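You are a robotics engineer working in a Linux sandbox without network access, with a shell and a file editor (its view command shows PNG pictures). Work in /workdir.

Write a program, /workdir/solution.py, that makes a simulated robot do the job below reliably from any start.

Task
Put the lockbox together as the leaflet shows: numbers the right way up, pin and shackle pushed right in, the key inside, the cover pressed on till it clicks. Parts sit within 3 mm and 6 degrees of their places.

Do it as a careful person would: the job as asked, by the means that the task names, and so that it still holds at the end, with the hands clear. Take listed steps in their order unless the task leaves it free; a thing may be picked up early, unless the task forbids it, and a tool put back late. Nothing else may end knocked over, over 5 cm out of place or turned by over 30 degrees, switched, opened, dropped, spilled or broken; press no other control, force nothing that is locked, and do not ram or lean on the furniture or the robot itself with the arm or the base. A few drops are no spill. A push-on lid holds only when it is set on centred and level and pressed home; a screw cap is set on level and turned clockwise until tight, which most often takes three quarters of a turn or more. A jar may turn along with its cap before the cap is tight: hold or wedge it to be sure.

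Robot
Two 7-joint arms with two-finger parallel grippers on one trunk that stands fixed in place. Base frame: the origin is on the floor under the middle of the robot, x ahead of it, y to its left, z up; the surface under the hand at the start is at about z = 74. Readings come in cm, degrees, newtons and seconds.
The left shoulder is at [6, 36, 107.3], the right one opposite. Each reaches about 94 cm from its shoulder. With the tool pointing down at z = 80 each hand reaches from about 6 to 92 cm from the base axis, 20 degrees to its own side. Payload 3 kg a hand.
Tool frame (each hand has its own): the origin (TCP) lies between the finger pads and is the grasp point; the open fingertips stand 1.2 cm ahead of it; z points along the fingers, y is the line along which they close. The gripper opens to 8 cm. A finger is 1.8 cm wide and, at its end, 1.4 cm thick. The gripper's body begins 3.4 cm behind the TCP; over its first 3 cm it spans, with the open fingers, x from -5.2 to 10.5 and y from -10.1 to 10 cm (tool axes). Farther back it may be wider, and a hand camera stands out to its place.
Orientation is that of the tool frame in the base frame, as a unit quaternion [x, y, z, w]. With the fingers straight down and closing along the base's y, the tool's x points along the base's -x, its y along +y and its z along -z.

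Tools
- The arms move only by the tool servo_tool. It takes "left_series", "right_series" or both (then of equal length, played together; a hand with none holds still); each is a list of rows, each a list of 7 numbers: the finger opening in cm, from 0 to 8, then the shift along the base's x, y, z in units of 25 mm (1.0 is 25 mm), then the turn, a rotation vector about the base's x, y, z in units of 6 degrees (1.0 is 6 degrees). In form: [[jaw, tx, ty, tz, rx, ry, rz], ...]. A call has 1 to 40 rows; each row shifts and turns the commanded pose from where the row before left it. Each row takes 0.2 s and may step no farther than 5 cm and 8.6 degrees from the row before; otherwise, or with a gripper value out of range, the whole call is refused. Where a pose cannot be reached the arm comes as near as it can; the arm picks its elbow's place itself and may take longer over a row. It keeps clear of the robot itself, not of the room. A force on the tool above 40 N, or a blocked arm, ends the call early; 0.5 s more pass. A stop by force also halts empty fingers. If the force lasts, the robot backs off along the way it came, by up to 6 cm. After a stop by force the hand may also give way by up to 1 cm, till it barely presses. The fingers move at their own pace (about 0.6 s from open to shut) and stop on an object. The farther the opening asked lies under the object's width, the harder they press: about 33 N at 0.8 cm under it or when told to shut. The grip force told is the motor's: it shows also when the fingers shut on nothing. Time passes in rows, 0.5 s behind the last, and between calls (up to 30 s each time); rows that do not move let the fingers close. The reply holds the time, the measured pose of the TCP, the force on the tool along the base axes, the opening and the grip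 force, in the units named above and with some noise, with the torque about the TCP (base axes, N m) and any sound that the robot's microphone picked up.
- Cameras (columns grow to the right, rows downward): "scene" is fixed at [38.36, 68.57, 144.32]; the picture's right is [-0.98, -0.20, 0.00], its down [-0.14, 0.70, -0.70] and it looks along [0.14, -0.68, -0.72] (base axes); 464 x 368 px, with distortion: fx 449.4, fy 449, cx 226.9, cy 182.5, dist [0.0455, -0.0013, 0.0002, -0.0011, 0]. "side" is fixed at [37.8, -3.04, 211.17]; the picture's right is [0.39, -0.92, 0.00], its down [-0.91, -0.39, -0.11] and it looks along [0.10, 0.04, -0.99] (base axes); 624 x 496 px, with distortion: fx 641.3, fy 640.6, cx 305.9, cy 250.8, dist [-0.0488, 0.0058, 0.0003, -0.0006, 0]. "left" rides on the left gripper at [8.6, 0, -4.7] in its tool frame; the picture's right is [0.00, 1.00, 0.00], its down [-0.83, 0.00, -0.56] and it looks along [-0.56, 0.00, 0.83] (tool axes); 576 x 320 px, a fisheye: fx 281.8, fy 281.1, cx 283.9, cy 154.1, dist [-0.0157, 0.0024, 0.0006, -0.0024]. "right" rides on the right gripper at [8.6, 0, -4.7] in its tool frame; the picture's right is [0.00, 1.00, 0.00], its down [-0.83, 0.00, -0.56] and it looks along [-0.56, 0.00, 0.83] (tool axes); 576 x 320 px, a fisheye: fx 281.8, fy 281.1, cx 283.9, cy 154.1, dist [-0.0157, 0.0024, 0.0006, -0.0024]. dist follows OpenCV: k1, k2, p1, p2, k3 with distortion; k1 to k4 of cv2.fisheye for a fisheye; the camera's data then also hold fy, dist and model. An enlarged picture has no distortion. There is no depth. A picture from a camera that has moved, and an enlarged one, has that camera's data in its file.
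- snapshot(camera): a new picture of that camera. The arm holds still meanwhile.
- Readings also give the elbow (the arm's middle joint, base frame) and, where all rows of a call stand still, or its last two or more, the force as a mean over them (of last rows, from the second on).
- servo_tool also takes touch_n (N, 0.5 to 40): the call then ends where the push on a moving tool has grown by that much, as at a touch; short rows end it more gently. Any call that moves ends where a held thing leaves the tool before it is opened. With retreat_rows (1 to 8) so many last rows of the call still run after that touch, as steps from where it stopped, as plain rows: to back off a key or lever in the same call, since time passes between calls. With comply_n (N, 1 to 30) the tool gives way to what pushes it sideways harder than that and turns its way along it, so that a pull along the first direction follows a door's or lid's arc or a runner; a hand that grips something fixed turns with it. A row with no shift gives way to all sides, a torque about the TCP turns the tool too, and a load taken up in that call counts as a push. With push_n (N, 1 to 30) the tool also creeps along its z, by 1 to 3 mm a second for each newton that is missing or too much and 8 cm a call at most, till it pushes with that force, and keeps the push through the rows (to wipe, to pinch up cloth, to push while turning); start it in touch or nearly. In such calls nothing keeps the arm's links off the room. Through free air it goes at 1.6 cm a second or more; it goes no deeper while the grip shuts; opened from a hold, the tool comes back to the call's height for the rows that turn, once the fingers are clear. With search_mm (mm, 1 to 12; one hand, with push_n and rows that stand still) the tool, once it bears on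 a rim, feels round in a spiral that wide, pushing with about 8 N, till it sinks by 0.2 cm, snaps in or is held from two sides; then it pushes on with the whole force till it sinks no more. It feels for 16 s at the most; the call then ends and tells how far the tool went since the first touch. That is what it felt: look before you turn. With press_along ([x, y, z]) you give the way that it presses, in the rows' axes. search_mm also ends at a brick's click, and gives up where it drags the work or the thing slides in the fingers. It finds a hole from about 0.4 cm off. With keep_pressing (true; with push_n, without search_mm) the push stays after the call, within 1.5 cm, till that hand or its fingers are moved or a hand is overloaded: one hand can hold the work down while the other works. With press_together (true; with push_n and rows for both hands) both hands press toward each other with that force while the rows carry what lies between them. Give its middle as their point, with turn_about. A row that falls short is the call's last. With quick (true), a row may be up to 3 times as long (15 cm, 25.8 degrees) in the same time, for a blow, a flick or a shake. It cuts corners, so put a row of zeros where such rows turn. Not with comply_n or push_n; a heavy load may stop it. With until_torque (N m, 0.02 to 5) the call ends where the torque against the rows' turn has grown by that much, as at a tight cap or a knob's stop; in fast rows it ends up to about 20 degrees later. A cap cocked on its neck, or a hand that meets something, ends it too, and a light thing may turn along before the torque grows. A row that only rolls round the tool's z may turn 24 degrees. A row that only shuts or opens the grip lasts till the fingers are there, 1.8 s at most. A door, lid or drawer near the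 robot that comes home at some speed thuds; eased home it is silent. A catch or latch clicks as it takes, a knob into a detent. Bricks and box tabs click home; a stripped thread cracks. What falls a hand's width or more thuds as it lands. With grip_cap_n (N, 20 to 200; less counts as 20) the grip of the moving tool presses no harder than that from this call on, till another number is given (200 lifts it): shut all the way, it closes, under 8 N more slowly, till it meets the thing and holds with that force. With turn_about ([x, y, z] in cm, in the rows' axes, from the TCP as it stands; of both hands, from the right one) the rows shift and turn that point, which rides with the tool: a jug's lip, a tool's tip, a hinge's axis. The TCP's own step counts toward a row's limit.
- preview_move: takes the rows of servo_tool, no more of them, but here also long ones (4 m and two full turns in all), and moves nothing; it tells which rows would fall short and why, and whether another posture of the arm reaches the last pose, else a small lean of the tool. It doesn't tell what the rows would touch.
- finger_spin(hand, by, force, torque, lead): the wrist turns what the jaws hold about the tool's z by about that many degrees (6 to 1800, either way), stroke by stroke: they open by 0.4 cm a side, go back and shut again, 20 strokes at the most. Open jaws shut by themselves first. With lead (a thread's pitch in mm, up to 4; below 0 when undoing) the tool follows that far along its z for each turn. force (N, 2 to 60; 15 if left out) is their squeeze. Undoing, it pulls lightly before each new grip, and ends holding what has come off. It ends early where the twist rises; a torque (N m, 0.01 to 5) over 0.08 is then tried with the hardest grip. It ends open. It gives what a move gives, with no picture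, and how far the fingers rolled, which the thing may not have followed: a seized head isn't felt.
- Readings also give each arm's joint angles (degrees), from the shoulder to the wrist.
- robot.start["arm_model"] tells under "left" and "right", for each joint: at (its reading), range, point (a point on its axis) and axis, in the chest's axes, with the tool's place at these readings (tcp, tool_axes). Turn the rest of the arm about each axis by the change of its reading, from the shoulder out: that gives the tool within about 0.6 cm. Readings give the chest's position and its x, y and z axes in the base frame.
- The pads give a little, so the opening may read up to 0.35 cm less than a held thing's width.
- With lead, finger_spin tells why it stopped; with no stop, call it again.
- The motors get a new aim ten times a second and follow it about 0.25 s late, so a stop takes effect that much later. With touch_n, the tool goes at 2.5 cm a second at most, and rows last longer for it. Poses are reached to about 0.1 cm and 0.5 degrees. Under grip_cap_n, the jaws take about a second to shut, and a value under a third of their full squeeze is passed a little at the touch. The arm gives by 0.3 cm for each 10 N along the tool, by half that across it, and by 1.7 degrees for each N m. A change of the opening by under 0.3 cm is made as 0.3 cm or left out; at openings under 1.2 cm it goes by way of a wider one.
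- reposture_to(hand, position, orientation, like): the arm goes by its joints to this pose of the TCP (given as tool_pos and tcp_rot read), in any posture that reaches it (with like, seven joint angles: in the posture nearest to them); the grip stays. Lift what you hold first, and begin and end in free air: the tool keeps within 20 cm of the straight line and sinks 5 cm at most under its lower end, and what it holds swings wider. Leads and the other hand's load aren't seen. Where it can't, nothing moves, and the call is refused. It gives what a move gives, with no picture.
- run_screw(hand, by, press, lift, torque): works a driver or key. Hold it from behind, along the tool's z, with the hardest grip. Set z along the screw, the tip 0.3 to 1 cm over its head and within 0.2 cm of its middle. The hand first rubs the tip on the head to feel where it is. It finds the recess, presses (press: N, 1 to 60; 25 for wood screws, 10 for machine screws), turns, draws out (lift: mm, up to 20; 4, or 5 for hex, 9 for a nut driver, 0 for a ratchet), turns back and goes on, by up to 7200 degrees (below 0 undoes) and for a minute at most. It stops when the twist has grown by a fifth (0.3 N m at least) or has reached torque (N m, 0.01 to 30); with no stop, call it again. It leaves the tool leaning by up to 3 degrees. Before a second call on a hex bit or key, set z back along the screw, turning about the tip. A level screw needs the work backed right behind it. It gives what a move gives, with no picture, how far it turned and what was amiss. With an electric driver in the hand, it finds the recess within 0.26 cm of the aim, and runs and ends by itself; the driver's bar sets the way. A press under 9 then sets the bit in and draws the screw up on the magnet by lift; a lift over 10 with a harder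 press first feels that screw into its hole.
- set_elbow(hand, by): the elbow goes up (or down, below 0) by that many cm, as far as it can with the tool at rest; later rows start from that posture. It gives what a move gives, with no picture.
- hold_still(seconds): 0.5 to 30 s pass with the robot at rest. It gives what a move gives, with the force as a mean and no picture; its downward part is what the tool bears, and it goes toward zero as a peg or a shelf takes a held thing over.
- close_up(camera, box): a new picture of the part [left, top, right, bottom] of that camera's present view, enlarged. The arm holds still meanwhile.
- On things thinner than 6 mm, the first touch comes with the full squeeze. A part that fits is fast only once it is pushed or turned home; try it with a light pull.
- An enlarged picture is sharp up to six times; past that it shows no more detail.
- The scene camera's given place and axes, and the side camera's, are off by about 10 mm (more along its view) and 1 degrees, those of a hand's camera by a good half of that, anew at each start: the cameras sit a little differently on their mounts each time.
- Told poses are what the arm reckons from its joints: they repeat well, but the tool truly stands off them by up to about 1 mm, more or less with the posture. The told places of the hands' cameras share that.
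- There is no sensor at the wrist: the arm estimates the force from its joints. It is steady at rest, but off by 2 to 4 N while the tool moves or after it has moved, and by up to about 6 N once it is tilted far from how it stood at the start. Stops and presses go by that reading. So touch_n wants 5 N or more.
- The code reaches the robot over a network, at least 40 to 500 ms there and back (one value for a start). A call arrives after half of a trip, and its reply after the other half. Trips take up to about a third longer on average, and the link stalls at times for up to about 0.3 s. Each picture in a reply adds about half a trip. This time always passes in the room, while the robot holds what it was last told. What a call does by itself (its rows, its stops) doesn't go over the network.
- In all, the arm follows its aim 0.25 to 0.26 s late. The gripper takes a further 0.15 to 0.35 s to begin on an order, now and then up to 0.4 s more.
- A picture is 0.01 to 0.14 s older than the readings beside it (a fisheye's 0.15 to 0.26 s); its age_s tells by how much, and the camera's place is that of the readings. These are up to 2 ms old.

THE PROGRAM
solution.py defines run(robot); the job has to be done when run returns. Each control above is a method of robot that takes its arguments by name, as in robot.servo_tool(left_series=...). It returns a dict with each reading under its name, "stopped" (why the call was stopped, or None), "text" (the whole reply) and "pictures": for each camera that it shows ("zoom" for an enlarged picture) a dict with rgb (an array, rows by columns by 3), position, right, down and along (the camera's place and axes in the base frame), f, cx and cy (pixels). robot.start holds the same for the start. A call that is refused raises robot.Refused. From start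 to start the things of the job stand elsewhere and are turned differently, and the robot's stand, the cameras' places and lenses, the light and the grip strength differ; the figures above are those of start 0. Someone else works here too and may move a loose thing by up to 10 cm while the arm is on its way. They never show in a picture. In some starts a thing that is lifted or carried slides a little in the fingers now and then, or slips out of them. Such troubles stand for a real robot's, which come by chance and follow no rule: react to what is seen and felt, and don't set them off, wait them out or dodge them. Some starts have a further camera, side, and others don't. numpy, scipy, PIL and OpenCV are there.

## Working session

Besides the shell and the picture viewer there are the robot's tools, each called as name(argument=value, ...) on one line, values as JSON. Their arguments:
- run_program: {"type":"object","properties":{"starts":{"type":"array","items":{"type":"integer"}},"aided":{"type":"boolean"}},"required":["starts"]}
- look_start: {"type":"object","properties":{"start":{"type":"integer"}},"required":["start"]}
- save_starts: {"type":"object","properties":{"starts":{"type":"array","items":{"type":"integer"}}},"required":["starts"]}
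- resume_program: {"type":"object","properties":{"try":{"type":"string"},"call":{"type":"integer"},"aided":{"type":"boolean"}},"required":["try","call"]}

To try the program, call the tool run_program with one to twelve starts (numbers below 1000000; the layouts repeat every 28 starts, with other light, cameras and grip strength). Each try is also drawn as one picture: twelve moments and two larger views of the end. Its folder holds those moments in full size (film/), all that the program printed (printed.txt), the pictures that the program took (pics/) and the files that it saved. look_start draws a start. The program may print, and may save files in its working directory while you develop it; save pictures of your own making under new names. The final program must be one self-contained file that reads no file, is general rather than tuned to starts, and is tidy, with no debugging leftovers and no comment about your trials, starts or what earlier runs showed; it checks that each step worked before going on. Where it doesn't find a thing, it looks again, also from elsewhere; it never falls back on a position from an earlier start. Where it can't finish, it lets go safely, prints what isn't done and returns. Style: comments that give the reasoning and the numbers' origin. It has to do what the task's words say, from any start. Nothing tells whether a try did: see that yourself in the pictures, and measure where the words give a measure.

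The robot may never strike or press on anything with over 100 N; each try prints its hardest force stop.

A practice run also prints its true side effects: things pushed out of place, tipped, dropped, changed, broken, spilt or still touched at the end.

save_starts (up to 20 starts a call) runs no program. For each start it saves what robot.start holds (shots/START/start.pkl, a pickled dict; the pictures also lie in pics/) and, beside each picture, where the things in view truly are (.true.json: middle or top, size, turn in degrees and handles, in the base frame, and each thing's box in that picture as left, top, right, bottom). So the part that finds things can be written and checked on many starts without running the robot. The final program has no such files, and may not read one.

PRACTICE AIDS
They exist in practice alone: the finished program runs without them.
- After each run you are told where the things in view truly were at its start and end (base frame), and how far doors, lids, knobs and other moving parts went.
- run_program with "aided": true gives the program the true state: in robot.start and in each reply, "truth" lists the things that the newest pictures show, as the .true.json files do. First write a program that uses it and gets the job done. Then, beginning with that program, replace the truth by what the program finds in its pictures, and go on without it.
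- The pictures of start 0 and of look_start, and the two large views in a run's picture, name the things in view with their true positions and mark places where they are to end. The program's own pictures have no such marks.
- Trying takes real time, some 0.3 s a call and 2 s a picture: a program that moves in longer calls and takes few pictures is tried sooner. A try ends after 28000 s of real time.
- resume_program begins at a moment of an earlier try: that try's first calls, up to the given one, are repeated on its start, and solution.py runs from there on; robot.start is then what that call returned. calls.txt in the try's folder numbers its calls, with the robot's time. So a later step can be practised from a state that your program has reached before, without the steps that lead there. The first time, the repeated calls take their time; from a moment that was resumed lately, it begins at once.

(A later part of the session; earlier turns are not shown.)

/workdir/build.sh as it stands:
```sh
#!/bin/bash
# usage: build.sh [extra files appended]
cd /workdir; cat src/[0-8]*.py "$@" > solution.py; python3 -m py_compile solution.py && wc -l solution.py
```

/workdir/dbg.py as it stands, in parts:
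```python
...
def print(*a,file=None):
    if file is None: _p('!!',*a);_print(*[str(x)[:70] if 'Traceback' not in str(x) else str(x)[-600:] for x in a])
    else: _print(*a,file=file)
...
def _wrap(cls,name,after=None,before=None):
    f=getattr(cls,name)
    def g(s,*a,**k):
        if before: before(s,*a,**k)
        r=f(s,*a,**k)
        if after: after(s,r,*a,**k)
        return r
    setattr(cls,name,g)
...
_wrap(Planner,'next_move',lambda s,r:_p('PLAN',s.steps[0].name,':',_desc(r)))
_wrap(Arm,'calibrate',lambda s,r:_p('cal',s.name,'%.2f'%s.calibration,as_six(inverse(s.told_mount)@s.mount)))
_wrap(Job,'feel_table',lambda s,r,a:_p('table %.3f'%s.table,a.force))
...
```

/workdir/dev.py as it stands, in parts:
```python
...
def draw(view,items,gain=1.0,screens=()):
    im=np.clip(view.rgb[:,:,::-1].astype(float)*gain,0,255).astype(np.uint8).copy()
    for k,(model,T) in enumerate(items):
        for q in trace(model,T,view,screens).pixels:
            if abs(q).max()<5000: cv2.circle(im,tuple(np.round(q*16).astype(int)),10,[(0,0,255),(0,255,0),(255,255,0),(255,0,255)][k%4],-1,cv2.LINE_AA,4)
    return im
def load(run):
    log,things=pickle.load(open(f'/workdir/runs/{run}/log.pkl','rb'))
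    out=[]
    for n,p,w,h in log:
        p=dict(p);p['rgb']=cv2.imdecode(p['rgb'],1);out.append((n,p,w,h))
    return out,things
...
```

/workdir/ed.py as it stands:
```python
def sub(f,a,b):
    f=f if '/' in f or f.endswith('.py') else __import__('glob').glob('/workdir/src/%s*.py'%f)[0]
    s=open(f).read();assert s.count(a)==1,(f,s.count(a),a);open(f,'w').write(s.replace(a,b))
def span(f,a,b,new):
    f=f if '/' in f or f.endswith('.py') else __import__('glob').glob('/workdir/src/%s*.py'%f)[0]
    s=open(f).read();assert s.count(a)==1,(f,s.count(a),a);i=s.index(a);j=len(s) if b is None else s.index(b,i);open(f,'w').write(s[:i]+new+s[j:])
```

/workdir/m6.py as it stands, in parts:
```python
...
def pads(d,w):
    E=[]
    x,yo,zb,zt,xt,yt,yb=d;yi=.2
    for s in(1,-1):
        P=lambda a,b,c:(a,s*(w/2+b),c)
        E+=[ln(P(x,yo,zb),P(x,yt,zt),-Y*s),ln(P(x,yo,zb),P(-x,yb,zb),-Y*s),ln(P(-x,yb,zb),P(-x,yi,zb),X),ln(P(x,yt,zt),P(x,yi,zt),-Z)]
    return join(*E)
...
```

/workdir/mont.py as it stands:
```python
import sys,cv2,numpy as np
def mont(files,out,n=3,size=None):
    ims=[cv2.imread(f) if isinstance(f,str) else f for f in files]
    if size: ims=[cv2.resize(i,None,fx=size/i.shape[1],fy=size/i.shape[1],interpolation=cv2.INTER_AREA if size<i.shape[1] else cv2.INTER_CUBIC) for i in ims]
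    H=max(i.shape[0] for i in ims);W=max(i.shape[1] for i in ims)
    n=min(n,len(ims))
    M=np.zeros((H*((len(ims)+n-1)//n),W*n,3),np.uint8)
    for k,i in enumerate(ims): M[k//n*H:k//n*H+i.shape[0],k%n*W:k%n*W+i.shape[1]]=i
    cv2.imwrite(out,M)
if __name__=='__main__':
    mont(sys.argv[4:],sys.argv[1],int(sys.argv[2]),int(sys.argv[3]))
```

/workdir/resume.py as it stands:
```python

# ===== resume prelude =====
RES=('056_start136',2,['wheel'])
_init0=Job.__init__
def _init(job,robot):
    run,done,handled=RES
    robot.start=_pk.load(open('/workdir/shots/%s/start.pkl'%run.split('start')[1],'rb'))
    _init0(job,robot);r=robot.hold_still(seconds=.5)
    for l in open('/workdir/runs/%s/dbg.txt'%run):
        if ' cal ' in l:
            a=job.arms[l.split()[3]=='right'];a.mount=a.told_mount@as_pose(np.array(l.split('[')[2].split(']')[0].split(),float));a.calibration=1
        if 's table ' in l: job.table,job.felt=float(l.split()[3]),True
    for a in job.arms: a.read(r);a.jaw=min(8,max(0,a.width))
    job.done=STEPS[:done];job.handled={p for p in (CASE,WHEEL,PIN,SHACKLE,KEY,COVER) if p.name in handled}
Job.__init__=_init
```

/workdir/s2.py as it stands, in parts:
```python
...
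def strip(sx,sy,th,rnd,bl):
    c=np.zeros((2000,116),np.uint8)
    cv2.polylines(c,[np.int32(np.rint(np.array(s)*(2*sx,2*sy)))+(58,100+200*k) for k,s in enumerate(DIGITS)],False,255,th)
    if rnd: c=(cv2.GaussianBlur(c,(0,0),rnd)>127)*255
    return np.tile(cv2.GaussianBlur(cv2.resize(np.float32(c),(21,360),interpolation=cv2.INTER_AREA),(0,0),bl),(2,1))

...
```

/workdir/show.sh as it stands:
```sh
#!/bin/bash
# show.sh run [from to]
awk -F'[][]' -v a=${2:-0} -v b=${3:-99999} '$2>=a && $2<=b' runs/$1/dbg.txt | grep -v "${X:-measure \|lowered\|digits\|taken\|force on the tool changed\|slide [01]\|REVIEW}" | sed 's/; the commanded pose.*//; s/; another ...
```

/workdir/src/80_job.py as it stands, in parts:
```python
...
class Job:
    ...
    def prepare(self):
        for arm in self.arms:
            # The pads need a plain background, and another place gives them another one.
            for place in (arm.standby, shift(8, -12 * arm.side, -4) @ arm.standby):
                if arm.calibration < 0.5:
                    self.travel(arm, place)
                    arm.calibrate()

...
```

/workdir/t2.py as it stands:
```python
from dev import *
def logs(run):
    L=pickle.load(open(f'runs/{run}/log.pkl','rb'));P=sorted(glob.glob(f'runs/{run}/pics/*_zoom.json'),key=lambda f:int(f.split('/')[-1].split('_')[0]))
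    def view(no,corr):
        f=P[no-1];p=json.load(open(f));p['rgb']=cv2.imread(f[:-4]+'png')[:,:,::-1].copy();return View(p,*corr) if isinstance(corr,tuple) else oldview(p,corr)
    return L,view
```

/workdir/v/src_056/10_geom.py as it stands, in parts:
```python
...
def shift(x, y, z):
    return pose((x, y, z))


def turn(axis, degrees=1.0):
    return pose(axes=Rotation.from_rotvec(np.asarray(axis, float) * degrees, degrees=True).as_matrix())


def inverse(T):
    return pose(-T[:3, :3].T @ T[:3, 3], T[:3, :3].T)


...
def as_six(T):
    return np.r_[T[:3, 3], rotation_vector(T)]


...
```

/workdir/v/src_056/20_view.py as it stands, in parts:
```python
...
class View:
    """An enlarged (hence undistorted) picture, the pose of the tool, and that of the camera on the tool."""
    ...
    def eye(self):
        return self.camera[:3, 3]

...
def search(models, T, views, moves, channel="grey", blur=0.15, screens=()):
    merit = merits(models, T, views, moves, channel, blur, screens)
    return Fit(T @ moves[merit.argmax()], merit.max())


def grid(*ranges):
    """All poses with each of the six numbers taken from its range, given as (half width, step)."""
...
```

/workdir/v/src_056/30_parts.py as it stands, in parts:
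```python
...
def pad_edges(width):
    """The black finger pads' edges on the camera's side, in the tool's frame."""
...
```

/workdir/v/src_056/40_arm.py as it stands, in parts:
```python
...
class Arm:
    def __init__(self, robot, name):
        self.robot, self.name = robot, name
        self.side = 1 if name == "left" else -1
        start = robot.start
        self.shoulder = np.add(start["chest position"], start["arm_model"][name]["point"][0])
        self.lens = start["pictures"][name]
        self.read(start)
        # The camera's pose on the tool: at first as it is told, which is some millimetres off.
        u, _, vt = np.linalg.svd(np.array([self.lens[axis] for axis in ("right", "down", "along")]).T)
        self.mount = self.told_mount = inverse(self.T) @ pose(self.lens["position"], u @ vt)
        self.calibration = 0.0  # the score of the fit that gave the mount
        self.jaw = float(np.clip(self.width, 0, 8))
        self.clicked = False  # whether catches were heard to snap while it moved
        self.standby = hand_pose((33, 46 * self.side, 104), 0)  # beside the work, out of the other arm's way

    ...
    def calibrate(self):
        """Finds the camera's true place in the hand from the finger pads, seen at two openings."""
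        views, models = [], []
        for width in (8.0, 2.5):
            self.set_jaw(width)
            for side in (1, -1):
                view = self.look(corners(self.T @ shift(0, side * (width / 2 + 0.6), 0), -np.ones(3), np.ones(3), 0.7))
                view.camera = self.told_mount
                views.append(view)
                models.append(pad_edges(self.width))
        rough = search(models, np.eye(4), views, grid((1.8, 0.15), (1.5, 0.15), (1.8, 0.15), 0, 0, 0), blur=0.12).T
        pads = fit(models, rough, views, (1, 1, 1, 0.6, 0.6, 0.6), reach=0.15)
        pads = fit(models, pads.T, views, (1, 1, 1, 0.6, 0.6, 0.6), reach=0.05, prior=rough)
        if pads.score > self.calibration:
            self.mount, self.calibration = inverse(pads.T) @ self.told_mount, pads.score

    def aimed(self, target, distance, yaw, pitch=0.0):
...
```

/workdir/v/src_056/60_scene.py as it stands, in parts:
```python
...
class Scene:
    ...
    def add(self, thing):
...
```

View /workdir/v/a.png

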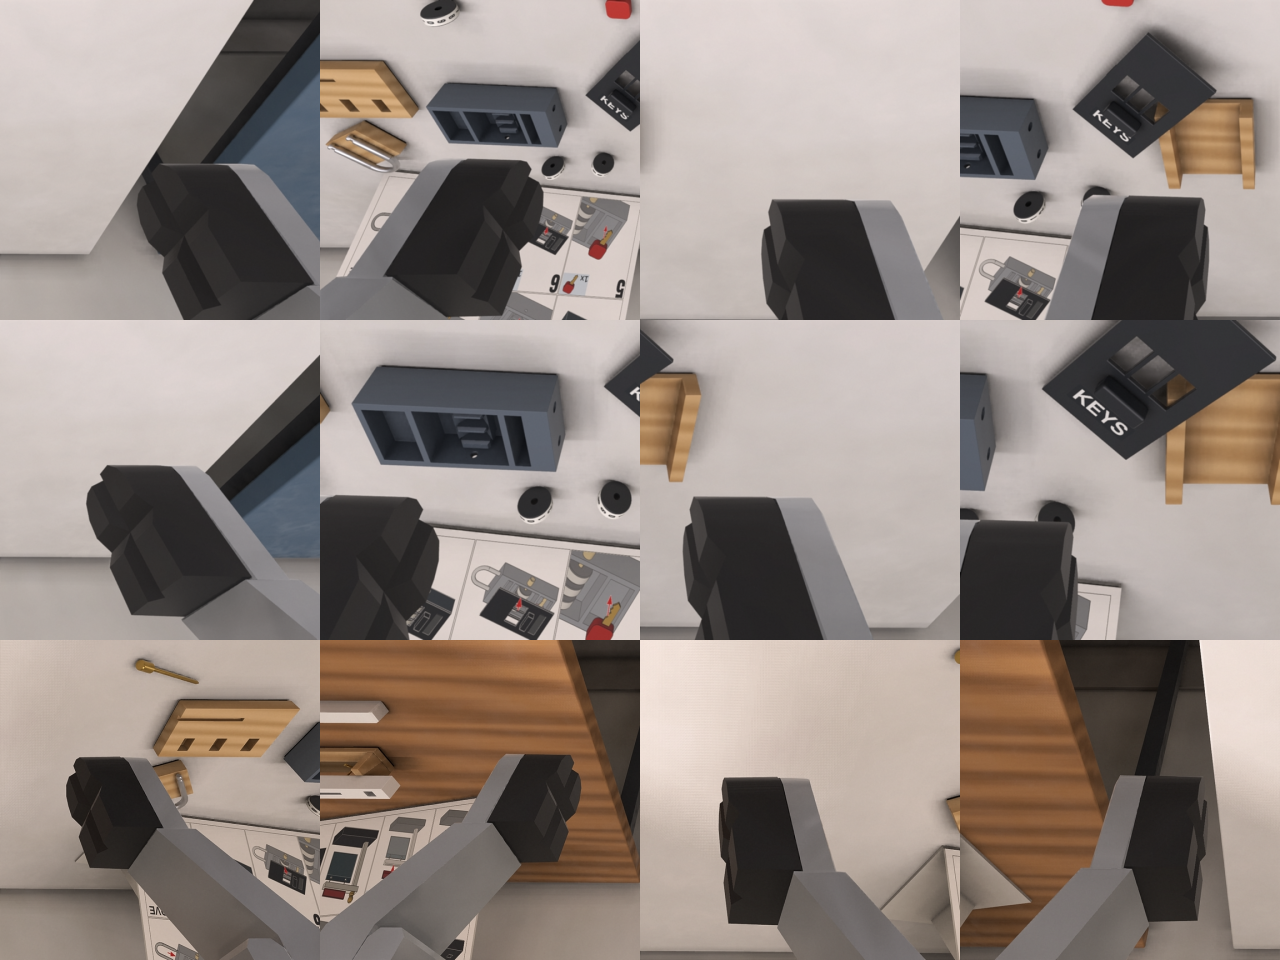

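```bash
cd /workdir && cat > t89.py <<'E'
from t2 import *
import re,types
A=[];seen=set()
for f in sorted(glob.glob('runs/0[3-9]*/dbg.txt')):
    s=f.split('start')[1].split('/')[0]
    for l in open(f):
        if ' cal ' in l and float(l.split()[4])>.8 and (s,l.split()[3]) not in seen:
            seen.add((s,l.split()[3]));A.append(np.array(l.split('[')[2].split(']')[0].split(),float))
A=np.array(A);print(len(A),'sd',A.std(0),'min',A.min(0),'max',A.max(0))
P=sorted(glob.glob('runs/061_start208/pics/*_zoom.json'))
for f in P[:12]:
    p=json.load(open(f));print(f[-13:],round(p['f']),round(p['cx']),round(p['cy']),np.round(p['position'],1))
p=json.load(open('runs/061_start208/pics/000_left.json'));print(p)
E
python3 t89.py; python3 mont.py v/a.png 2 576 runs/061_start208/pics/000_left.png runs/061_start208/pics/000_right.png
```

```text
133 sd [0.312 0.329 0.737 0.224 0.359 0.313] min [-0.88 -0.91 -1.84 -0.74 -0.8  -0.82] max [0.77 0.81 1.53 0.47 1.05 0.55]
009_zoom.json 689 -166 -53 [ 24.5  46.  108.8]
010_zoom.json 673 747 -49 [ 24.5  46.  108.8]
013_zoom.json 914 22 -101 [ 24.5  46.  108.8]
014_zoom.json 907 566 -100 [ 24.5  46.  108.8]
021_zoom.json 646 -229 -65 [ 32.5  34.  104.8]
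022_zoom.json 921 683 -143 [ 32.5  34.  104.8]
024_zoom.json 913 -119 -142 [ 32.5  34.  104.8]
025_zoom.json 1102 354 -190 [ 32.5  34.  104.8]
035_zoom.json 696 -167 -57 [ 24.3 -46.  108.8]
036_zoom.json 680 749 -53 [ 24.3 -46.  108.8]
039_zoom.json 920 22 -105 [ 24.3 -46.  108.8]
040_zoom.json 914 566 -104 [ 24.3 -46.  108.8]
{'position': [41.84, 36.61, 112.62], 'right': [-0.0008, 1.0, -0.001], 'down': [0.8278, 0.0012, 0.561], 'along': [0.561, -0.0004, -0.8278], 'f': 281.8, 'cx': 283.9, 'cy': 154.1, 'fy': 281.1, 'dist': [-0.0157, 0.0024, 0.0006, -0.0024], 'model': 'fisheye', 'age_s': 0.215}
```

View /workdir/v/a.png

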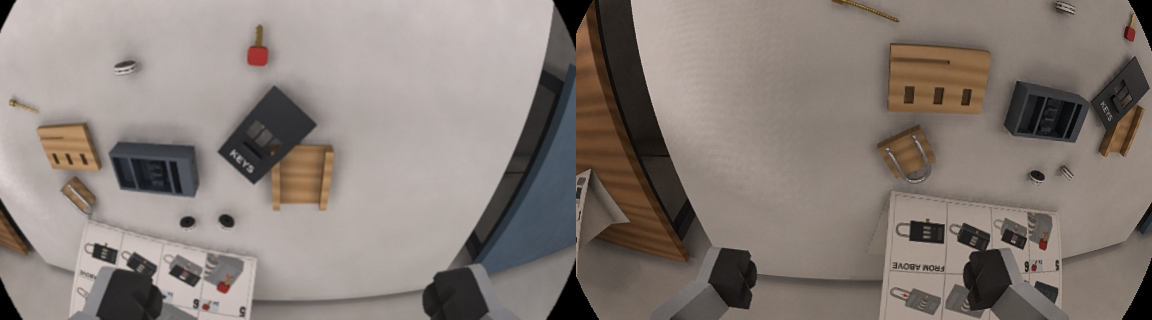

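```bash
cd /workdir && python3 - <<'E'
from ed import *
sub('40','''        rough = search(models, np.eye(4), views, grid((1.8, 0.15), (1.5, 0.15), (1.8, 0.15), 0, 0, 0), blur=0.12).T
''','''        # It is typically off by 0.3 cm across its view and by 0.8 along it; five times that is searched.
        moves = self.told_mount @ grid((1.5, 0.15), (1.5, 0.15), (4, 0.15), 0, 0, 0) @ inverse(self.told_mount)
        rough = search(models, np.eye(4), views, moves, blur=0.12).T
''')
sub('40','''        if pads.score > self.calibration:
            self.mount, self.calibration = inverse(pads.T) @ self.told_mount, pads.score
''','''        if pads.score > 0.6:  # the true place gives over 0.85, a wrong one under 0.4
            self.mount, self.calibrated = inverse(pads.T) @ self.told_mount, True
''')
sub('40','''        self.calibration = 0.0  # the score of the fit that gave the mount
''','''        self.calibrated = False
''')
sub('80','''if arm.calibration < 0.5:''','''if not arm.calibrated:''')
sub('dbg.py',"""'%.2f'%s.calibration""","""'%.2f'%_ST.get('fit',0)""")
sub('dbg.py',"""_wrap(Arm,'calibrate',""","""_fit=fit
def fit(*a,**k):
    r=_fit(*a,**k);_ST['fit']=r.score;return r
_wrap(Arm,'calibrate',""")
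sub('resume.py','a.calibration=1','a.calibrated=True')
E
cat > t90.py <<'E'
from t2 import *
import types,time
def recal(run,first,hand):
    P=sorted(glob.glob(f'runs/{run}/pics/*_zoom.json'),key=lambda f:int(f.split('/')[-1].split('_')[0]))[first:first+4]
    p0=json.load(open(f'runs/{run}/pics/000_{hand}.json'))
    told=shift(8.58,0,-4.765)@turn(Y,-34.2)@turn(Z,90)
    st=pickle.load(open('shots/0/start.pkl','rb'));a=Arm(types.SimpleNamespace(start=st),hand);it=iter(P)
    def look(points):
        f=next(it);p=json.load(open(f));p['rgb']=cv2.imread(f[:-4]+'png')[:,:,::-1].copy();v=View(p,np.eye(4),a.mount);V.append(v);return v
    V=[];a.look=look;a.set_jaw=lambda w:setattr(a,'width',w-.02)
    t=time.time();a.calibrate();print(run,hand,a.calibrated,as_six(inverse(a.told_mount)@a.mount),'%.1fs'%(time.time()-t))
    return a,V
a,V=recal('061_start208',0,'left')
T=a.told_mount@inverse(a.mount)
cv2.imwrite('v/a.png',np.hstack([cv2.resize(draw(v,[(pad_edges(w),T)]),(400,400)) for v,w in zip(V,(8,8,2.5,2.5))]))
recal('061_start208',4,'left');recal('061_start208',8,'right')
for r in sorted(glob.glob('runs/0[56]*')):
    try: L=[l for l in open(r+'/dbg.txt') if ' cal ' in l]
    except: continue
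    if len(L)==2:
        recal(r[5:],0,'left');print('     was',L[0].strip()[-45:])
E
OMP_NUM_THREADS=1 python3 t90.py | head -50
```

```text
061_start208 left True [-0.369  0.033  2.868  0.189  0.102 -0.32 ] 0.2s
061_start208 left False [0. 0. 0. 0. 0. 0.] 0.2s
061_start208 right True [ 0.057 -0.189  0.36   0.129 -0.089 -0.293] 0.2s
054_start120 left True [ 0.096  0.236  1.128 -0.466  0.204 -0.744] 0.2s
     was ft 1.00 [ 0.25  0.18  1.04 -0.29 -0.12 -0.34]
054_start133 left True [ 0.003 -0.31  -0.071 -0.454 -0.581 -0.333] 0.2s
     was ft 0.97 [-0.07 -0.3  -0.09 -0.36 -0.2  -0.46]
054_start136 left True [-0.019 -0.202  0.026 -0.234  0.318  0.221] 0.2s
     was ft 1.00 [-0.05 -0.27 -0.02 -0.08  0.46  0.37]
054_start140 left True [ 0.204 -0.648 -1.096 -0.225  0.624 -0.364] 0.2s
     was ft 1.00 [ 0.21 -0.62 -1.17  0.09  0.6  -0.09]
054_start147 left True [ 0.162  0.345 -0.352 -0.542  0.125 -0.565] 0.2s
     was ft 1.00 [ 0.27  0.35 -0.37 -0.37 -0.28 -0.21]
054_start62 left True [ 0.29  -0.1    1.22  -0.211 -0.121 -0.367] 0.2s
     was ft 1.00 [ 0.45 -0.19  1.14 -0.12 -0.42 -0.1 ]
056_start120 left True [ 0.096  0.237  1.128 -0.463  0.203 -0.744] 0.2s
     was ft 1.00 [ 0.25  0.18  1.04 -0.29 -0.12 -0.34]
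056_start133 left True [ 0.002 -0.309 -0.072 -0.446 -0.577 -0.337] 0.2s
     was ft 0.96 [-0.07 -0.3  -0.09 -0.36 -0.19 -0.46]
056_start136 left True [-0.026 -0.204  0.026 -0.246  0.346  0.207] 0.2s
     was ft 1.00 [-0.05 -0.27 -0.02 -0.08  0.46  0.37]
056_start140 left True [ 0.199 -0.648 -1.094 -0.23   0.641 -0.378] 0.2s
     was ft 1.00 [ 0.21 -0.62 -1.17  0.08  0.6  -0.09]
059_start200 left True [-0.454  0.328  0.705 -0.53  -0.205 -0.013] 0.2s
     was ft 1.00 [-0.47  0.32  0.7  -0.32 -0.15  0.1 ]
059_start201 left True [-0.096 -0.261 -0.752 -0.172  0.461 -0.257] 0.2s
     was ft 1.00 [-0.09 -0.25 -0.75 -0.03  0.49 -0.03]
059_start202 left True [-0.136 -0.139  0.355 -0.4   -0.212 -0.523] 0.2s
     was ft 1.00 [ 0.05 -0.23  0.26 -0.23 -0.5  -0.12]
059_start203 left True [-0.061 -0.127  0.402 -0.539 -0.222 -0.129] 0.2s
     was ft 0.99 [ 0.12 -0.09  0.36 -0.35 -0.58  0.18]
059_start204 left True [-0.117  0.666 -0.642 -0.073  0.174 -0.034] 0.2s
     was ft 1.00 [-0.08  0.81 -0.71 -0.1   0.57  0.02]
059_start205 left True [ 0.027  0.275 -0.694 -0.257 -0.018  0.08 ] 0.2s
     was ft 1.00 [ 0.11  0.17 -0.78 -0.22 -0.03  0.16]
060_start0 left True [ 0.005 -0.329 -0.682  0.067  0.065 -0.351] 0.2s
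     was ft 1.00 [-0.   -0.33 -0.69  0.1   0.1  -0.37]
060_start21 left True [-0.117 -0.43  -0.072  0.088  0.515 -0.14 ] 0.2s
     was ft 1.00 [-0.12 -0.48 -0.15  0.26  0.56 -0.  ]
060_start32 left True [-0.881  0.142  0.527  0.058  0.031  0.132] 0.2s
     was ft 1.00 [-0.85  0.08  0.47  0.32 -0.09  0.33]
060_start37 left True [ 0.048  0.269 -1.007 -0.329 -0.223 -0.453] 0.2s
     was ft 1.00 [ 0.07  0.29 -1.07 -0.12 -0.37 -0.14]
060_start4 left True [-0.257 -0.158  0.318 -0.028  0.715 -0.13 ] 0.2s
     was ft 0.98 [-0.2  -0.2   0.22  0.13  0.84 -0.02]
060_start49 left True [ 0.308  0.417  0.771 -0.511 -0.242 -0.08 ] 0.2s
     was ft 1.00 [ 0.32  0.43  0.73 -0.34 -0.22 -0.03]
061_start206 left True [ 0.429  0.607  0.48  -0.137  0.223 -0.205] 0.2s
     was cal left 1.00 [0.49 0.55 0.36 0.19 0.07 0.02]
061_start207 left True [-0.88  -0.556  0.566 -0.131  1.053 -0.656] 0.2s
```

View /workdir/v/a.png

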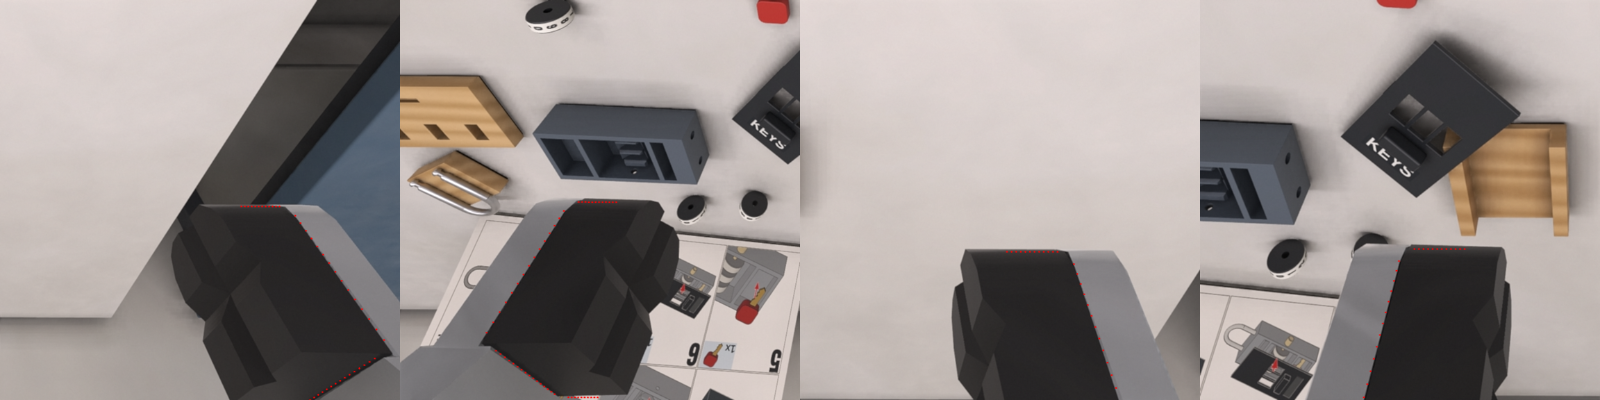

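```bash
cd /workdir && ./build.sh dbg.py
```

```text
2285 solution.py
```

run_program(starts=[208,212,213,214,215,216])

```text
start 208: the program ran to its end; ended at 995 s after 690 calls; force stops 0; side effects: none; picture: runs/062_start208/film.png
truly, at the start (base frame, cm): lockbox case middle [69.7, 14.8, 75.9], turned -4.0 degrees; number wheel middle [82.4, 25.5, 75.5], turned 152.0 degrees; number wheel middle [83.3, 17.7, 75.5], turned 180.0 degrees; number wheel middle [52.3, 13.9, 75.5], turned -4.0 degrees; axle pin middle [56.6, -15.1, 74.5], turned -112.0 degrees; steel shackle middle [79.2, -7.9, 76.2], turned -61.0 degrees; door key middle [50.8, 32.9, 74.5], turned 176.0 degrees; lockbox cover middle [64.1, 33.3, 75.9], turned 50.0 degrees; wheel holder middle [66.0, -5.0, 74.8], turned -90.0 degrees; shackle block middle [78.1, -8.6, 74.9], turned -61.0 degrees; cover rest block middle [72.0, 39.0, 75.2], turned -90.0 degrees
truly, at the end (base frame, cm): lockbox case middle [44.8, 1.2, 75.9], turned -139.0 degrees; number wheel middle [44.9, 1.1, 76.8], turned -139.0 degrees; number wheel middle [43.6, -0.1, 76.8], turned -139.0 degrees; number wheel middle [46.3, 2.3, 76.8], turned -139.0 degrees; axle pin middle [44.3, 0.5, 76.9], turned -139.0 degrees; steel shackle middle [50.4, -5.1, 76.0], turned -138.0 degrees; door key middle [41.4, 5.0, 76.5], turned -138.0 degrees; lockbox cover middle [44.8, 1.2, 77.9], turned -139.0 degrees
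the left hand has lost what it held; looking again
the left hand has lost what it held; looking again
the lockbox is together

start 212: the program ran to its end; ended at 608 s after 415 calls; force stops 0; side effects: none; picture: runs/062_start212/film.png
truly, at the start (base frame, cm): lockbox case middle [71.7, 7.7, 75.9], turned 170.0 degrees; number wheel middle [55.6, 5.4, 75.5], turned 96.0 degrees; number wheel middle [61.7, 2.3, 75.5], turned 159.0 degrees; number wheel middle [53.6, -13.6, 75.5], turned -17.0 degrees; axle pin middle [57.8, -29.9, 74.5], turned 33.0 degrees; steel shackle middle [80.9, -19.5, 76.2], turned -105.0 degrees; door key middle [61.9, 8.8, 74.5], turned 147.0 degrees; lockbox cover middle [70.2, 31.7, 76.3], turned 155.0 degrees; cover rest block middle [69.7, 26.3, 75.2], turned -107.0 degrees; wheel holder middle [66.0, -15.0, 74.8], turned -90.0 degrees; shackle block middle [79.6, -19.1, 74.9], turned -105.0 degrees; leaflet middle [98.5, 11.9, 87.3], turned -90.0 degrees
truly, at the end (base frame, cm): lockbox case middle [43.6, 0.1, 75.9], turned -55.0 degrees; number wheel middle [43.7, 0.2, 76.8], turned -55.0 degrees; number wheel middle [44.8, -1.3, 76.8], turned -55.0 degrees; number wheel middle [42.7, 1.7, 76.8], turned -55.0 degrees; axle pin middle [44.3, -0.5, 76.9], turned -55.0 degrees; steel shackle middle [50.5, 4.9, 76.0], turned -55.0 degrees; door key middle [39.4, -2.9, 76.5], turned -55.0 degrees; lockbox cover middle [43.6, 0.1, 77.9], turned -56.0 degrees
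the lockbox is together

start 213: the program ran to its end; ended at 660 s after 432 calls; force stops 0; side effects: none; picture: runs/062_start213/film.png
truly, at the start (base frame, cm): lockbox case middle [55.7, 7.9, 75.9], turned -32.0 degrees; number wheel middle [74.4, 19.6, 75.5], turned -84.0 degrees; number wheel middle [76.8, -18.9, 75.5], turned -24.0 degrees; number wheel middle [58.4, -28.6, 75.5], turned -159.0 degrees; axle pin middle [31.4, -19.5, 74.5], turned 37.0 degrees; steel shackle middle [70.6, -7.5, 76.2], turned -110.0 degrees; door key middle [43.9, 16.0, 74.5], turned 110.0 degrees; lockbox cover middle [57.7, 37.5, 76.1], turned 178.0 degrees; wheel holder middle [56.0, -15.0, 74.8], turned -90.0 degrees; cover rest block middle [53.6, 31.7, 75.2], turned -96.0 degrees; shackle block middle [69.3, -7.1, 74.9], turned -110.0 degrees; leaflet middle [91.8, 16.6, 87.3], turned -82.0 degrees
truly, at the end (base frame, cm): lockbox case middle [44.3, 0.0, 75.9], turned 103.0 degrees; number wheel middle [43.7, 1.6, 76.8], turned 103.0 degrees; number wheel middle [44.1, -0.1, 76.8], turned 103.0 degrees; number wheel middle [44.5, -1.9, 76.8], turned 103.0 degrees; axle pin middle [43.8, 0.8, 76.9], turned 103.0 degrees; steel shackle middle [36.0, -2.0, 76.0], turned 103.0 degrees; door key middle [49.2, 1.1, 76.5], turned 103.0 degrees; lockbox cover middle [44.3, 0.0, 77.9], turned 103.0 degrees; cover rest block middle [53.6, 31.7, 75.2], turned -96.0 degrees
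the lockbox is together

start 214: the program ran to its end; ended at 608 s after 418 calls; force stops 0; side effects: none; picture: runs/062_start214/film.png
truly, at the start (base frame, cm): lockbox case middle [72.9, 0.3, 75.9], turned 79.0 degrees; number wheel middle [51.4, 4.9, 75.5], turned 132.0 degrees; number wheel middle [74.4, -21.5, 75.5], turned -106.0 degrees; number wheel middle [53.3, -1.4, 75.5], turned 142.0 degrees; axle pin middle [66.1, -33.2, 74.5], turned 98.0 degrees; steel shackle middle [78.5, -13.3, 76.2], turned -91.0 degrees; door key middle [58.1, 6.9, 74.5], turned -11.0 degrees; lockbox cover middle [75.9, 20.0, 76.0], turned -47.0 degrees; cover rest block middle [73.9, 28.9, 75.2], turned -117.0 degrees; wheel holder middle [66.0, -15.0, 74.8], turned -90.0 degrees; shackle block middle [77.2, -13.2, 74.9], turned -91.0 degrees
truly, at the end (base frame, cm): lockbox case middle [41.5, -0.4, 75.9], turned 4.0 degrees; number wheel middle [39.7, -0.4, 76.8], turned 4.0 degrees; number wheel middle [43.3, -0.1, 76.8], turned 4.0 degrees; number wheel middle [41.5, -0.2, 76.8], turned 4.0 degrees; axle pin middle [42.4, -0.1, 76.9], turned 4.0 degrees; steel shackle middle [40.9, 8.0, 76.0], turned 4.0 degrees; door key middle [41.9, -5.4, 76.5], turned 4.0 degrees; lockbox cover middle [41.5, -0.4, 77.9], turned 5.0 degrees
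the lockbox is together

start 215: the program ran to its end; ended at 1255 s after 777 calls; force stops 1, the hardest at 40 N; side effects: none; picture: runs/062_start215/film.png
truly, at the start (base frame, cm): lockbox case middle [55.5, -1.7, 75.9], turned 96.0 degrees; number wheel middle [73.1, -0.3, 75.5], turned -71.0 degrees; number wheel middle [80.3, -3.5, 75.5], turned -86.0 degrees; number wheel middle [51.8, -11.7, 75.5], turned -168.0 degrees; axle pin middle [45.7, -18.9, 74.5], turned -64.0 degrees; steel shackle middle [74.2, -19.4, 76.2], turned -61.0 degrees; door key middle [45.3, 14.6, 74.5], turned -125.0 degrees; lockbox cover middle [63.0, 22.9, 76.5], turned -127.0 degrees; wheel holder middle [61.0, -20.0, 74.8], turned -90.0 degrees; cover rest block middle [67.3, 19.2, 75.2], turned -105.0 degrees; shackle block middle [73.1, -20.1, 74.9], turned -61.0 degrees
truly, at the end (base frame, cm): lockbox case middle [56.6, -1.7, 75.9], turned 95.0 degrees; number wheel middle [56.4, -1.8, 76.8], turned 95.0 degrees; number wheel middle [56.2, 0.0, 76.8], turned 95.0 degrees; number wheel middle [56.6, -3.5, 76.8], turned 95.0 degrees; axle pin middle [56.3, -0.9, 76.9], turned 95.0 degrees; steel shackle middle [48.2, -2.5, 76.0], turned 95.0 degrees; door key middle [61.7, -1.3, 76.5], turned 95.0 degrees; lockbox cover middle [56.6, -1.7, 77.9], turned 95.0 degrees
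the right hand has lost what it held; looking again
the shackle has slid far in the fingers; looking again
the left hand has lost what it held; looking again
the lockbox is together

start 216: the program ran to its end; ended at 1091 s after 865 calls; force stops 0; side effects: none; picture: runs/062_start216/film.png
truly, at the start (base frame, cm): lockbox case middle [72.8, 4.9, 75.9], turned -166.0 degrees; number wheel middle [48.3, -1.4, 75.5], turned 132.0 degrees; number wheel middle [56.2, 9.6, 75.5], turned -30.0 degrees; number wheel middle [52.5, -25.2, 75.5], turned 61.0 degrees; axle pin middle [67.5, -24.3, 74.5], turned -157.0 degrees; steel shackle middle [74.7, -10.5, 76.2], turned -90.0 degrees; door key middle [58.3, 19.9, 74.5], turned -37.0 degrees; lockbox cover middle [62.4, 33.1, 76.2], turned 45.0 degrees; cover rest block middle [56.0, 36.0, 75.2], turned -56.0 degrees; wheel holder middle [61.0, -10.0, 74.8], turned -90.0 degrees; shackle block middle [73.4, -10.5, 74.9], turned -90.0 degrees; leaflet middle [93.9, 7.1, 87.3], turned -82.0 degrees
truly, at the end (base frame, cm): lockbox case middle [39.5, 1.6, 75.9], turned -2.0 degrees; number wheel middle [41.3, 1.7, 76.8], turned -2.0 degrees; number wheel middle [39.6, 1.8, 76.8], turned -2.0 degrees; number wheel middle [37.7, 1.8, 76.8], turned -2.0 degrees; axle pin middle [40.4, 1.8, 76.9], turned -1.0 degrees; steel shackle middle [39.8, 10.0, 76.0], turned -2.0 degrees; door key middle [39.5, -3.5, 76.5], turned -2.0 degrees; lockbox cover middle [39.5, 1.6, 77.9], turned -2.0 degrees; cover rest block middle [56.0, 36.0, 75.2], turned -56.0 degrees
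the right hand has lost what it held; looking again
the right hand has lost what it held; looking again
the right hand has lost what it held; looking again
the left hand has lost what it held; looking again
the lockbox is together
```

run_program(starts=[217,218,219,220,221,222])

```text
start 217: the program ran to its end; ended at 759 s after 473 calls; force stops 0; side effects: none; picture: runs/063_start217/film.png
truly, at the start (base frame, cm): lockbox case middle [60.6, -7.0, 75.9], turned 103.0 degrees; number wheel middle [76.3, 7.0, 75.5], turned -135.0 degrees; number wheel middle [74.0, -3.6, 75.5], turned -120.0 degrees; number wheel middle [50.2, -21.9, 75.5], turned 152.0 degrees; axle pin middle [64.4, -32.8, 75.5], turned -86.0 degrees; steel shackle middle [83.4, -14.7, 76.2], turned -57.0 degrees; door key middle [66.4, 5.1, 74.5], turned -31.0 degrees; lockbox cover middle [75.5, 29.2, 75.2], turned 85.0 degrees; cover rest block middle [72.0, 19.0, 75.2], turned -90.0 degrees; wheel holder middle [66.9, -28.5, 74.8], turned -86.0 degrees; leaflet middle [103.1, 2.2, 87.3], turned -98.0 degrees
truly, at the end (base frame, cm): lockbox case middle [60.9, -6.9, 75.9], turned 103.0 degrees; number wheel middle [60.3, -5.3, 76.9], turned 103.0 degrees; number wheel middle [60.7, -7.0, 76.9], turned 103.0 degrees; number wheel middle [61.2, -8.8, 76.9], turned 103.0 degrees; axle pin middle [60.5, -6.2, 76.9], turned 103.0 degrees; steel shackle middle [52.7, -8.8, 76.0], turned 103.0 degrees; door key middle [65.9, -5.8, 76.5], turned 103.0 degrees; lockbox cover middle [60.9, -6.9, 77.9], turned 103.0 degrees
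the shackle isn't where it was seen; looking again
the lockbox is together

start 218: the program ran to its end; ended at 1524 s after 1158 calls; force stops 0; side effects: none; picture: runs/063_start218/film.png
truly, at the start (base frame, cm): lockbox case middle [74.8, 15.0, 75.9], turned 15.0 degrees; number wheel middle [59.3, -27.4, 75.5], turned -116.0 degrees; number wheel middle [48.6, -3.0, 75.5], turned 136.0 degrees; number wheel middle [49.9, -15.5, 75.5], turned -145.0 degrees; axle pin middle [78.6, -21.5, 74.5], turned 40.0 degrees; steel shackle middle [75.9, -3.9, 76.2], turned -121.0 degrees; door key middle [62.0, 9.8, 74.5], turned -47.0 degrees; lockbox cover middle [62.0, 37.3, 76.5], turned -9.0 degrees; cover rest block middle [58.7, 30.8, 75.2], turned -73.0 degrees; wheel holder middle [61.0, -10.0, 74.8], turned -90.0 degrees; shackle block middle [74.8, -3.2, 74.9], turned -121.0 degrees; leaflet middle [94.1, 19.0, 87.3], turned -85.0 degrees
truly, at the end (base frame, cm): lockbox case middle [38.5, 6.6, 75.9], turned -44.0 degrees; number wheel middle [38.6, 6.8, 76.8], turned -44.0 degrees; number wheel middle [37.3, 8.1, 76.8], turned -44.0 degrees; number wheel middle [39.9, 5.6, 76.8], turned -44.0 degrees; axle pin middle [39.3, 6.2, 76.9], turned -44.0 degrees; steel shackle middle [44.4, 12.7, 76.0], turned -44.0 degrees; door key middle [35.0, 3.0, 76.5], turned -44.0 degrees; lockbox cover middle [38.9, 6.6, 78.4], turned -44.0 degrees; cover rest block middle [58.6, 30.8, 75.2], turned -73.0 degrees
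the case isn't where it was seen; looking again
the right hand has lost what it held; looking again
the right hand has lost what it held; looking again
the left hand has lost what it held; looking again
the case is nowhere that a hand could take it
not done: cover

start 219: the program ran to its end; ended at 836 s after 527 calls; force stops 0; side effects: none; picture: runs/063_start219/film.png
truly, at the start (base frame, cm): lockbox case middle [65.1, 14.2, 75.9], turned -102.0 degrees; number wheel middle [40.4, 8.1, 75.5], turned -80.0 degrees; number wheel middle [51.6, 17.8, 75.5], turned -99.0 degrees; number wheel middle [45.2, -13.5, 75.5], turned -128.0 degrees; axle pin middle [63.8, -20.2, 74.5], turned 16.0 degrees; steel shackle middle [76.4, -6.7, 76.2], turned -60.0 degrees; door key middle [41.3, 27.7, 74.5], turned -176.0 degrees; lockbox cover middle [65.0, 37.3, 76.5], turned 46.0 degrees; cover rest block middle [63.1, 41.4, 75.2], turned -56.0 degrees; wheel holder middle [56.0, -5.0, 74.8], turned -90.0 degrees; leaflet middle [86.7, 23.4, 87.3], turned -90.0 degrees
truly, at the end (base frame, cm): lockbox case middle [40.3, -5.4, 75.9], turned 94.0 degrees; number wheel middle [39.9, -3.6, 76.8], turned 94.0 degrees; number wheel middle [40.2, -7.2, 76.8], turned 94.0 degrees; number wheel middle [40.1, -5.4, 76.8], turned 94.0 degrees; axle pin middle [40.0, -4.6, 76.9], turned 94.0 degrees; steel shackle middle [31.9, -6.0, 76.0], turned 94.0 degrees; door key middle [45.3, -5.1, 76.5], turned 93.0 degrees; lockbox cover middle [40.3, -5.4, 77.9], turned 94.0 degrees; cover rest block middle [63.0, 41.4, 75.2], turned -56.0 degrees
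the lockbox is together

start 220: the program ran to its end; ended at 754 s after 508 calls; force stops 0; side effects: none; picture: runs/063_start220/film.png
truly, at the start (base frame, cm): lockbox case middle [54.8, 1.9, 75.9], turned 129.0 degrees; number wheel middle [74.5, 8.5, 75.5], turned -174.0 degrees; number wheel middle [47.7, -25.3, 75.5], turned -91.0 degrees; number wheel middle [78.9, -27.2, 75.5], turned 169.0 degrees; axle pin middle [72.2, -39.9, 74.5], turned 166.0 degrees; steel shackle middle [79.3, -18.1, 76.2], turned -116.0 degrees; door key middle [77.0, -3.0, 74.5], turned -48.0 degrees; lockbox cover middle [80.1, 20.2, 76.2], turned -160.0 degrees; cover rest block middle [75.6, 15.2, 75.2], turned -78.0 degrees; wheel holder middle [66.0, -25.0, 74.8], turned -90.0 degrees; shackle block middle [78.1, -17.5, 74.9], turned -116.0 degrees
truly, at the end (base frame, cm): lockbox case middle [55.0, 2.0, 75.9], turned 130.0 degrees; number wheel middle [53.7, 3.3, 76.8], turned 130.0 degrees; number wheel middle [56.0, 0.5, 76.9], turned 130.0 degrees; number wheel middle [54.9, 1.9, 76.8], turned 130.0 degrees; axle pin middle [54.3, 2.6, 76.9], turned 130.0 degrees; steel shackle middle [48.5, -3.3, 76.0], turned 130.0 degrees; door key middle [58.9, 5.3, 76.5], turned 129.0 degrees; lockbox cover middle [55.0, 2.0, 77.9], turned 129.0 degrees
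the lockbox is together

start 221: the program ran to its end; ended at 797 s after 524 calls; force stops 0; side effects: none; picture: runs/063_start221/film.png
truly, at the start (base frame, cm): lockbox case middle [74.8, -2.7, 75.9], turned -111.0 degrees; number wheel middle [46.9, -17.9, 75.5], turned -161.0 degrees; number wheel middle [66.8, -15.4, 75.5], turned -90.0 degrees; number wheel middle [52.1, -27.1, 75.5], turned -35.0 degrees; axle pin middle [60.1, -30.8, 75.5], turned -80.0 degrees; steel shackle middle [75.7, -25.1, 76.2], turned -73.0 degrees; door key middle [61.5, 10.5, 74.5], turned -167.0 degrees; lockbox cover middle [69.1, 25.1, 76.6], turned 3.0 degrees; wheel holder middle [62.1, -26.2, 74.8], turned -80.0 degrees; cover rest block middle [68.9, 21.0, 75.2], turned -85.0 degrees; shackle block middle [74.4, -25.5, 74.9], turned -73.0 degrees
truly, at the end (base frame, cm): lockbox case middle [43.6, -0.1, 75.9], turned -51.0 degrees; number wheel middle [43.7, 0.1, 76.9], turned -51.0 degrees; number wheel middle [44.9, -1.3, 76.8], turned -51.0 degrees; number wheel middle [42.6, 1.5, 76.8], turned -51.0 degrees; axle pin middle [44.3, -0.6, 76.9], turned -51.0 degrees; steel shackle middle [50.1, 5.3, 76.0], turned -51.0 degrees; door key middle [39.6, -3.2, 76.5], turned -51.0 degrees; lockbox cover middle [43.6, -0.1, 77.9], turned -51.0 degrees
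the right hand has lost what it held; looking again
the lockbox is together

start 222: the program ran to its end; ended at 560 s after 398 calls; force stops 0; side effects: none; picture: runs/063_start222/film.png
truly, at the start (base frame, cm): lockbox case middle [72.6, 3.6, 75.9], turned -14.0 degrees; number wheel middle [72.6, 22.4, 75.5], turned -151.0 degrees; number wheel middle [60.3, 2.6, 75.5], turned -104.0 degrees; number wheel middle [59.4, 10.7, 75.5], turned -74.0 degrees; axle pin middle [44.9, -15.4, 74.5], turned 161.0 degrees; steel shackle middle [72.7, -14.1, 76.2], turned -95.0 degrees; door key middle [51.0, 26.8, 74.5], turned 62.0 degrees; lockbox cover middle [64.6, 33.5, 76.5], turned 166.0 degrees; cover rest block middle [65.3, 30.8, 75.2], turned -91.0 degrees; wheel holder middle [61.0, -15.0, 74.8], turned -90.0 degrees; shackle block middle [71.4, -14.0, 74.9], turned -95.0 degrees
truly, at the end (base frame, cm): lockbox case middle [44.2, 0.3, 75.9], turned -149.0 degrees; number wheel middle [42.8, -0.8, 76.8], turned -149.0 degrees; number wheel middle [44.3, 0.1, 76.9], turned -149.0 degrees; number wheel middle [45.9, 1.1, 76.8], turned -149.0 degrees; axle pin middle [43.6, -0.3, 76.9], turned -149.0 degrees; steel shackle middle [48.6, -6.9, 76.0], turned -149.0 degrees; door key middle [41.6, 4.7, 76.5], turned -149.0 degrees; lockbox cover middle [44.2, 0.3, 77.9], turned -149.0 degrees
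the lockbox is together
```

```bash
cd /workdir; X=digits W=200 ./show.sh 063_start218 | tail -32; python3 mont.py v/a.png 3 420 $(ls runs/063_start218/pics/*_zoom.png | sort -t/ -k4 -n | tail -9)
```

```text
[671] 945s   held key 0.87 [ 0.05 -0.    0.15 -0.    1.94 -0.09]
[672] 945s   measure case 1.00 [-0.04  0.06 -0.01 -0.06]
[674] 950s   lowered [-0.02  0.06  0.02] [ 0.5 -1.5  1.5] rows left None
[682] 959s   measure case 1.00 [ 0.03 -0.    0.04 -0.  ]
[683] 959s   measure key 0.85 [ 0.04 -0.01 -0.   -0.34]
[683] 959s   review key True 
[684] 959s   review wheel 1 True 
[685] 959s   review wheel 2 True 
[686] 959s   review wheel 3 True 
[687] 959s   review pin True [-0.05  0.    0.15  0.    2.77  0.  ]
[688] 959s   review shackle True [-0.   -0.05  0.    0.22 -0.   -0.  ]
[688] 959s REVIEW done: 6
[688] 959s PLAN cover : cover at [62.  37.2] -8, left arm, cost 0.2 (grip 0 lean 1) 
[693] 968s   measure cover 0.98 [ 0.02  0.04 -0.04  0.81 -1.31  0.19]
[698] 972s   measure cover 0.99 [ 0.01  0.01  0.02  0.17 -0.06  0.11]
[702] 978s   lowered [-0.07  0.05 -0.01] [ 0.1 -0.2  1.4] rows left None
[706] 983s   taken, width 1.26
[711] 992s   held cover 0.87 [-0.   -0.    0.63  0.42 -0.14  0.14]
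[712] 992s   measure case 0.98 [0.01 0.02 0.01 0.12]
[713] 992s    stop stopped in row 7 (left hand): the held thing left the tool
[713] 994s !! the left hand has lost what it held; looking again
[767] 1052s SURVEY
[825] 1116s SURVEY
[883] 1178s SURVEY
[936] 1236s SURVEY
[1005] 1325s SURVEY
[1082] 1423s SURVEY
[1121] 1480s   unwound left [-9.4, -48.9, -10.8, 164.6, -9.1, 64.0, -12.5]
[1154] 1516s SURVEY
[1154] 1516s !! the case is nowhere that a hand could take it
[1158] 1524s !! not done: cover
[1158] 1524s real 770s pics 219
```

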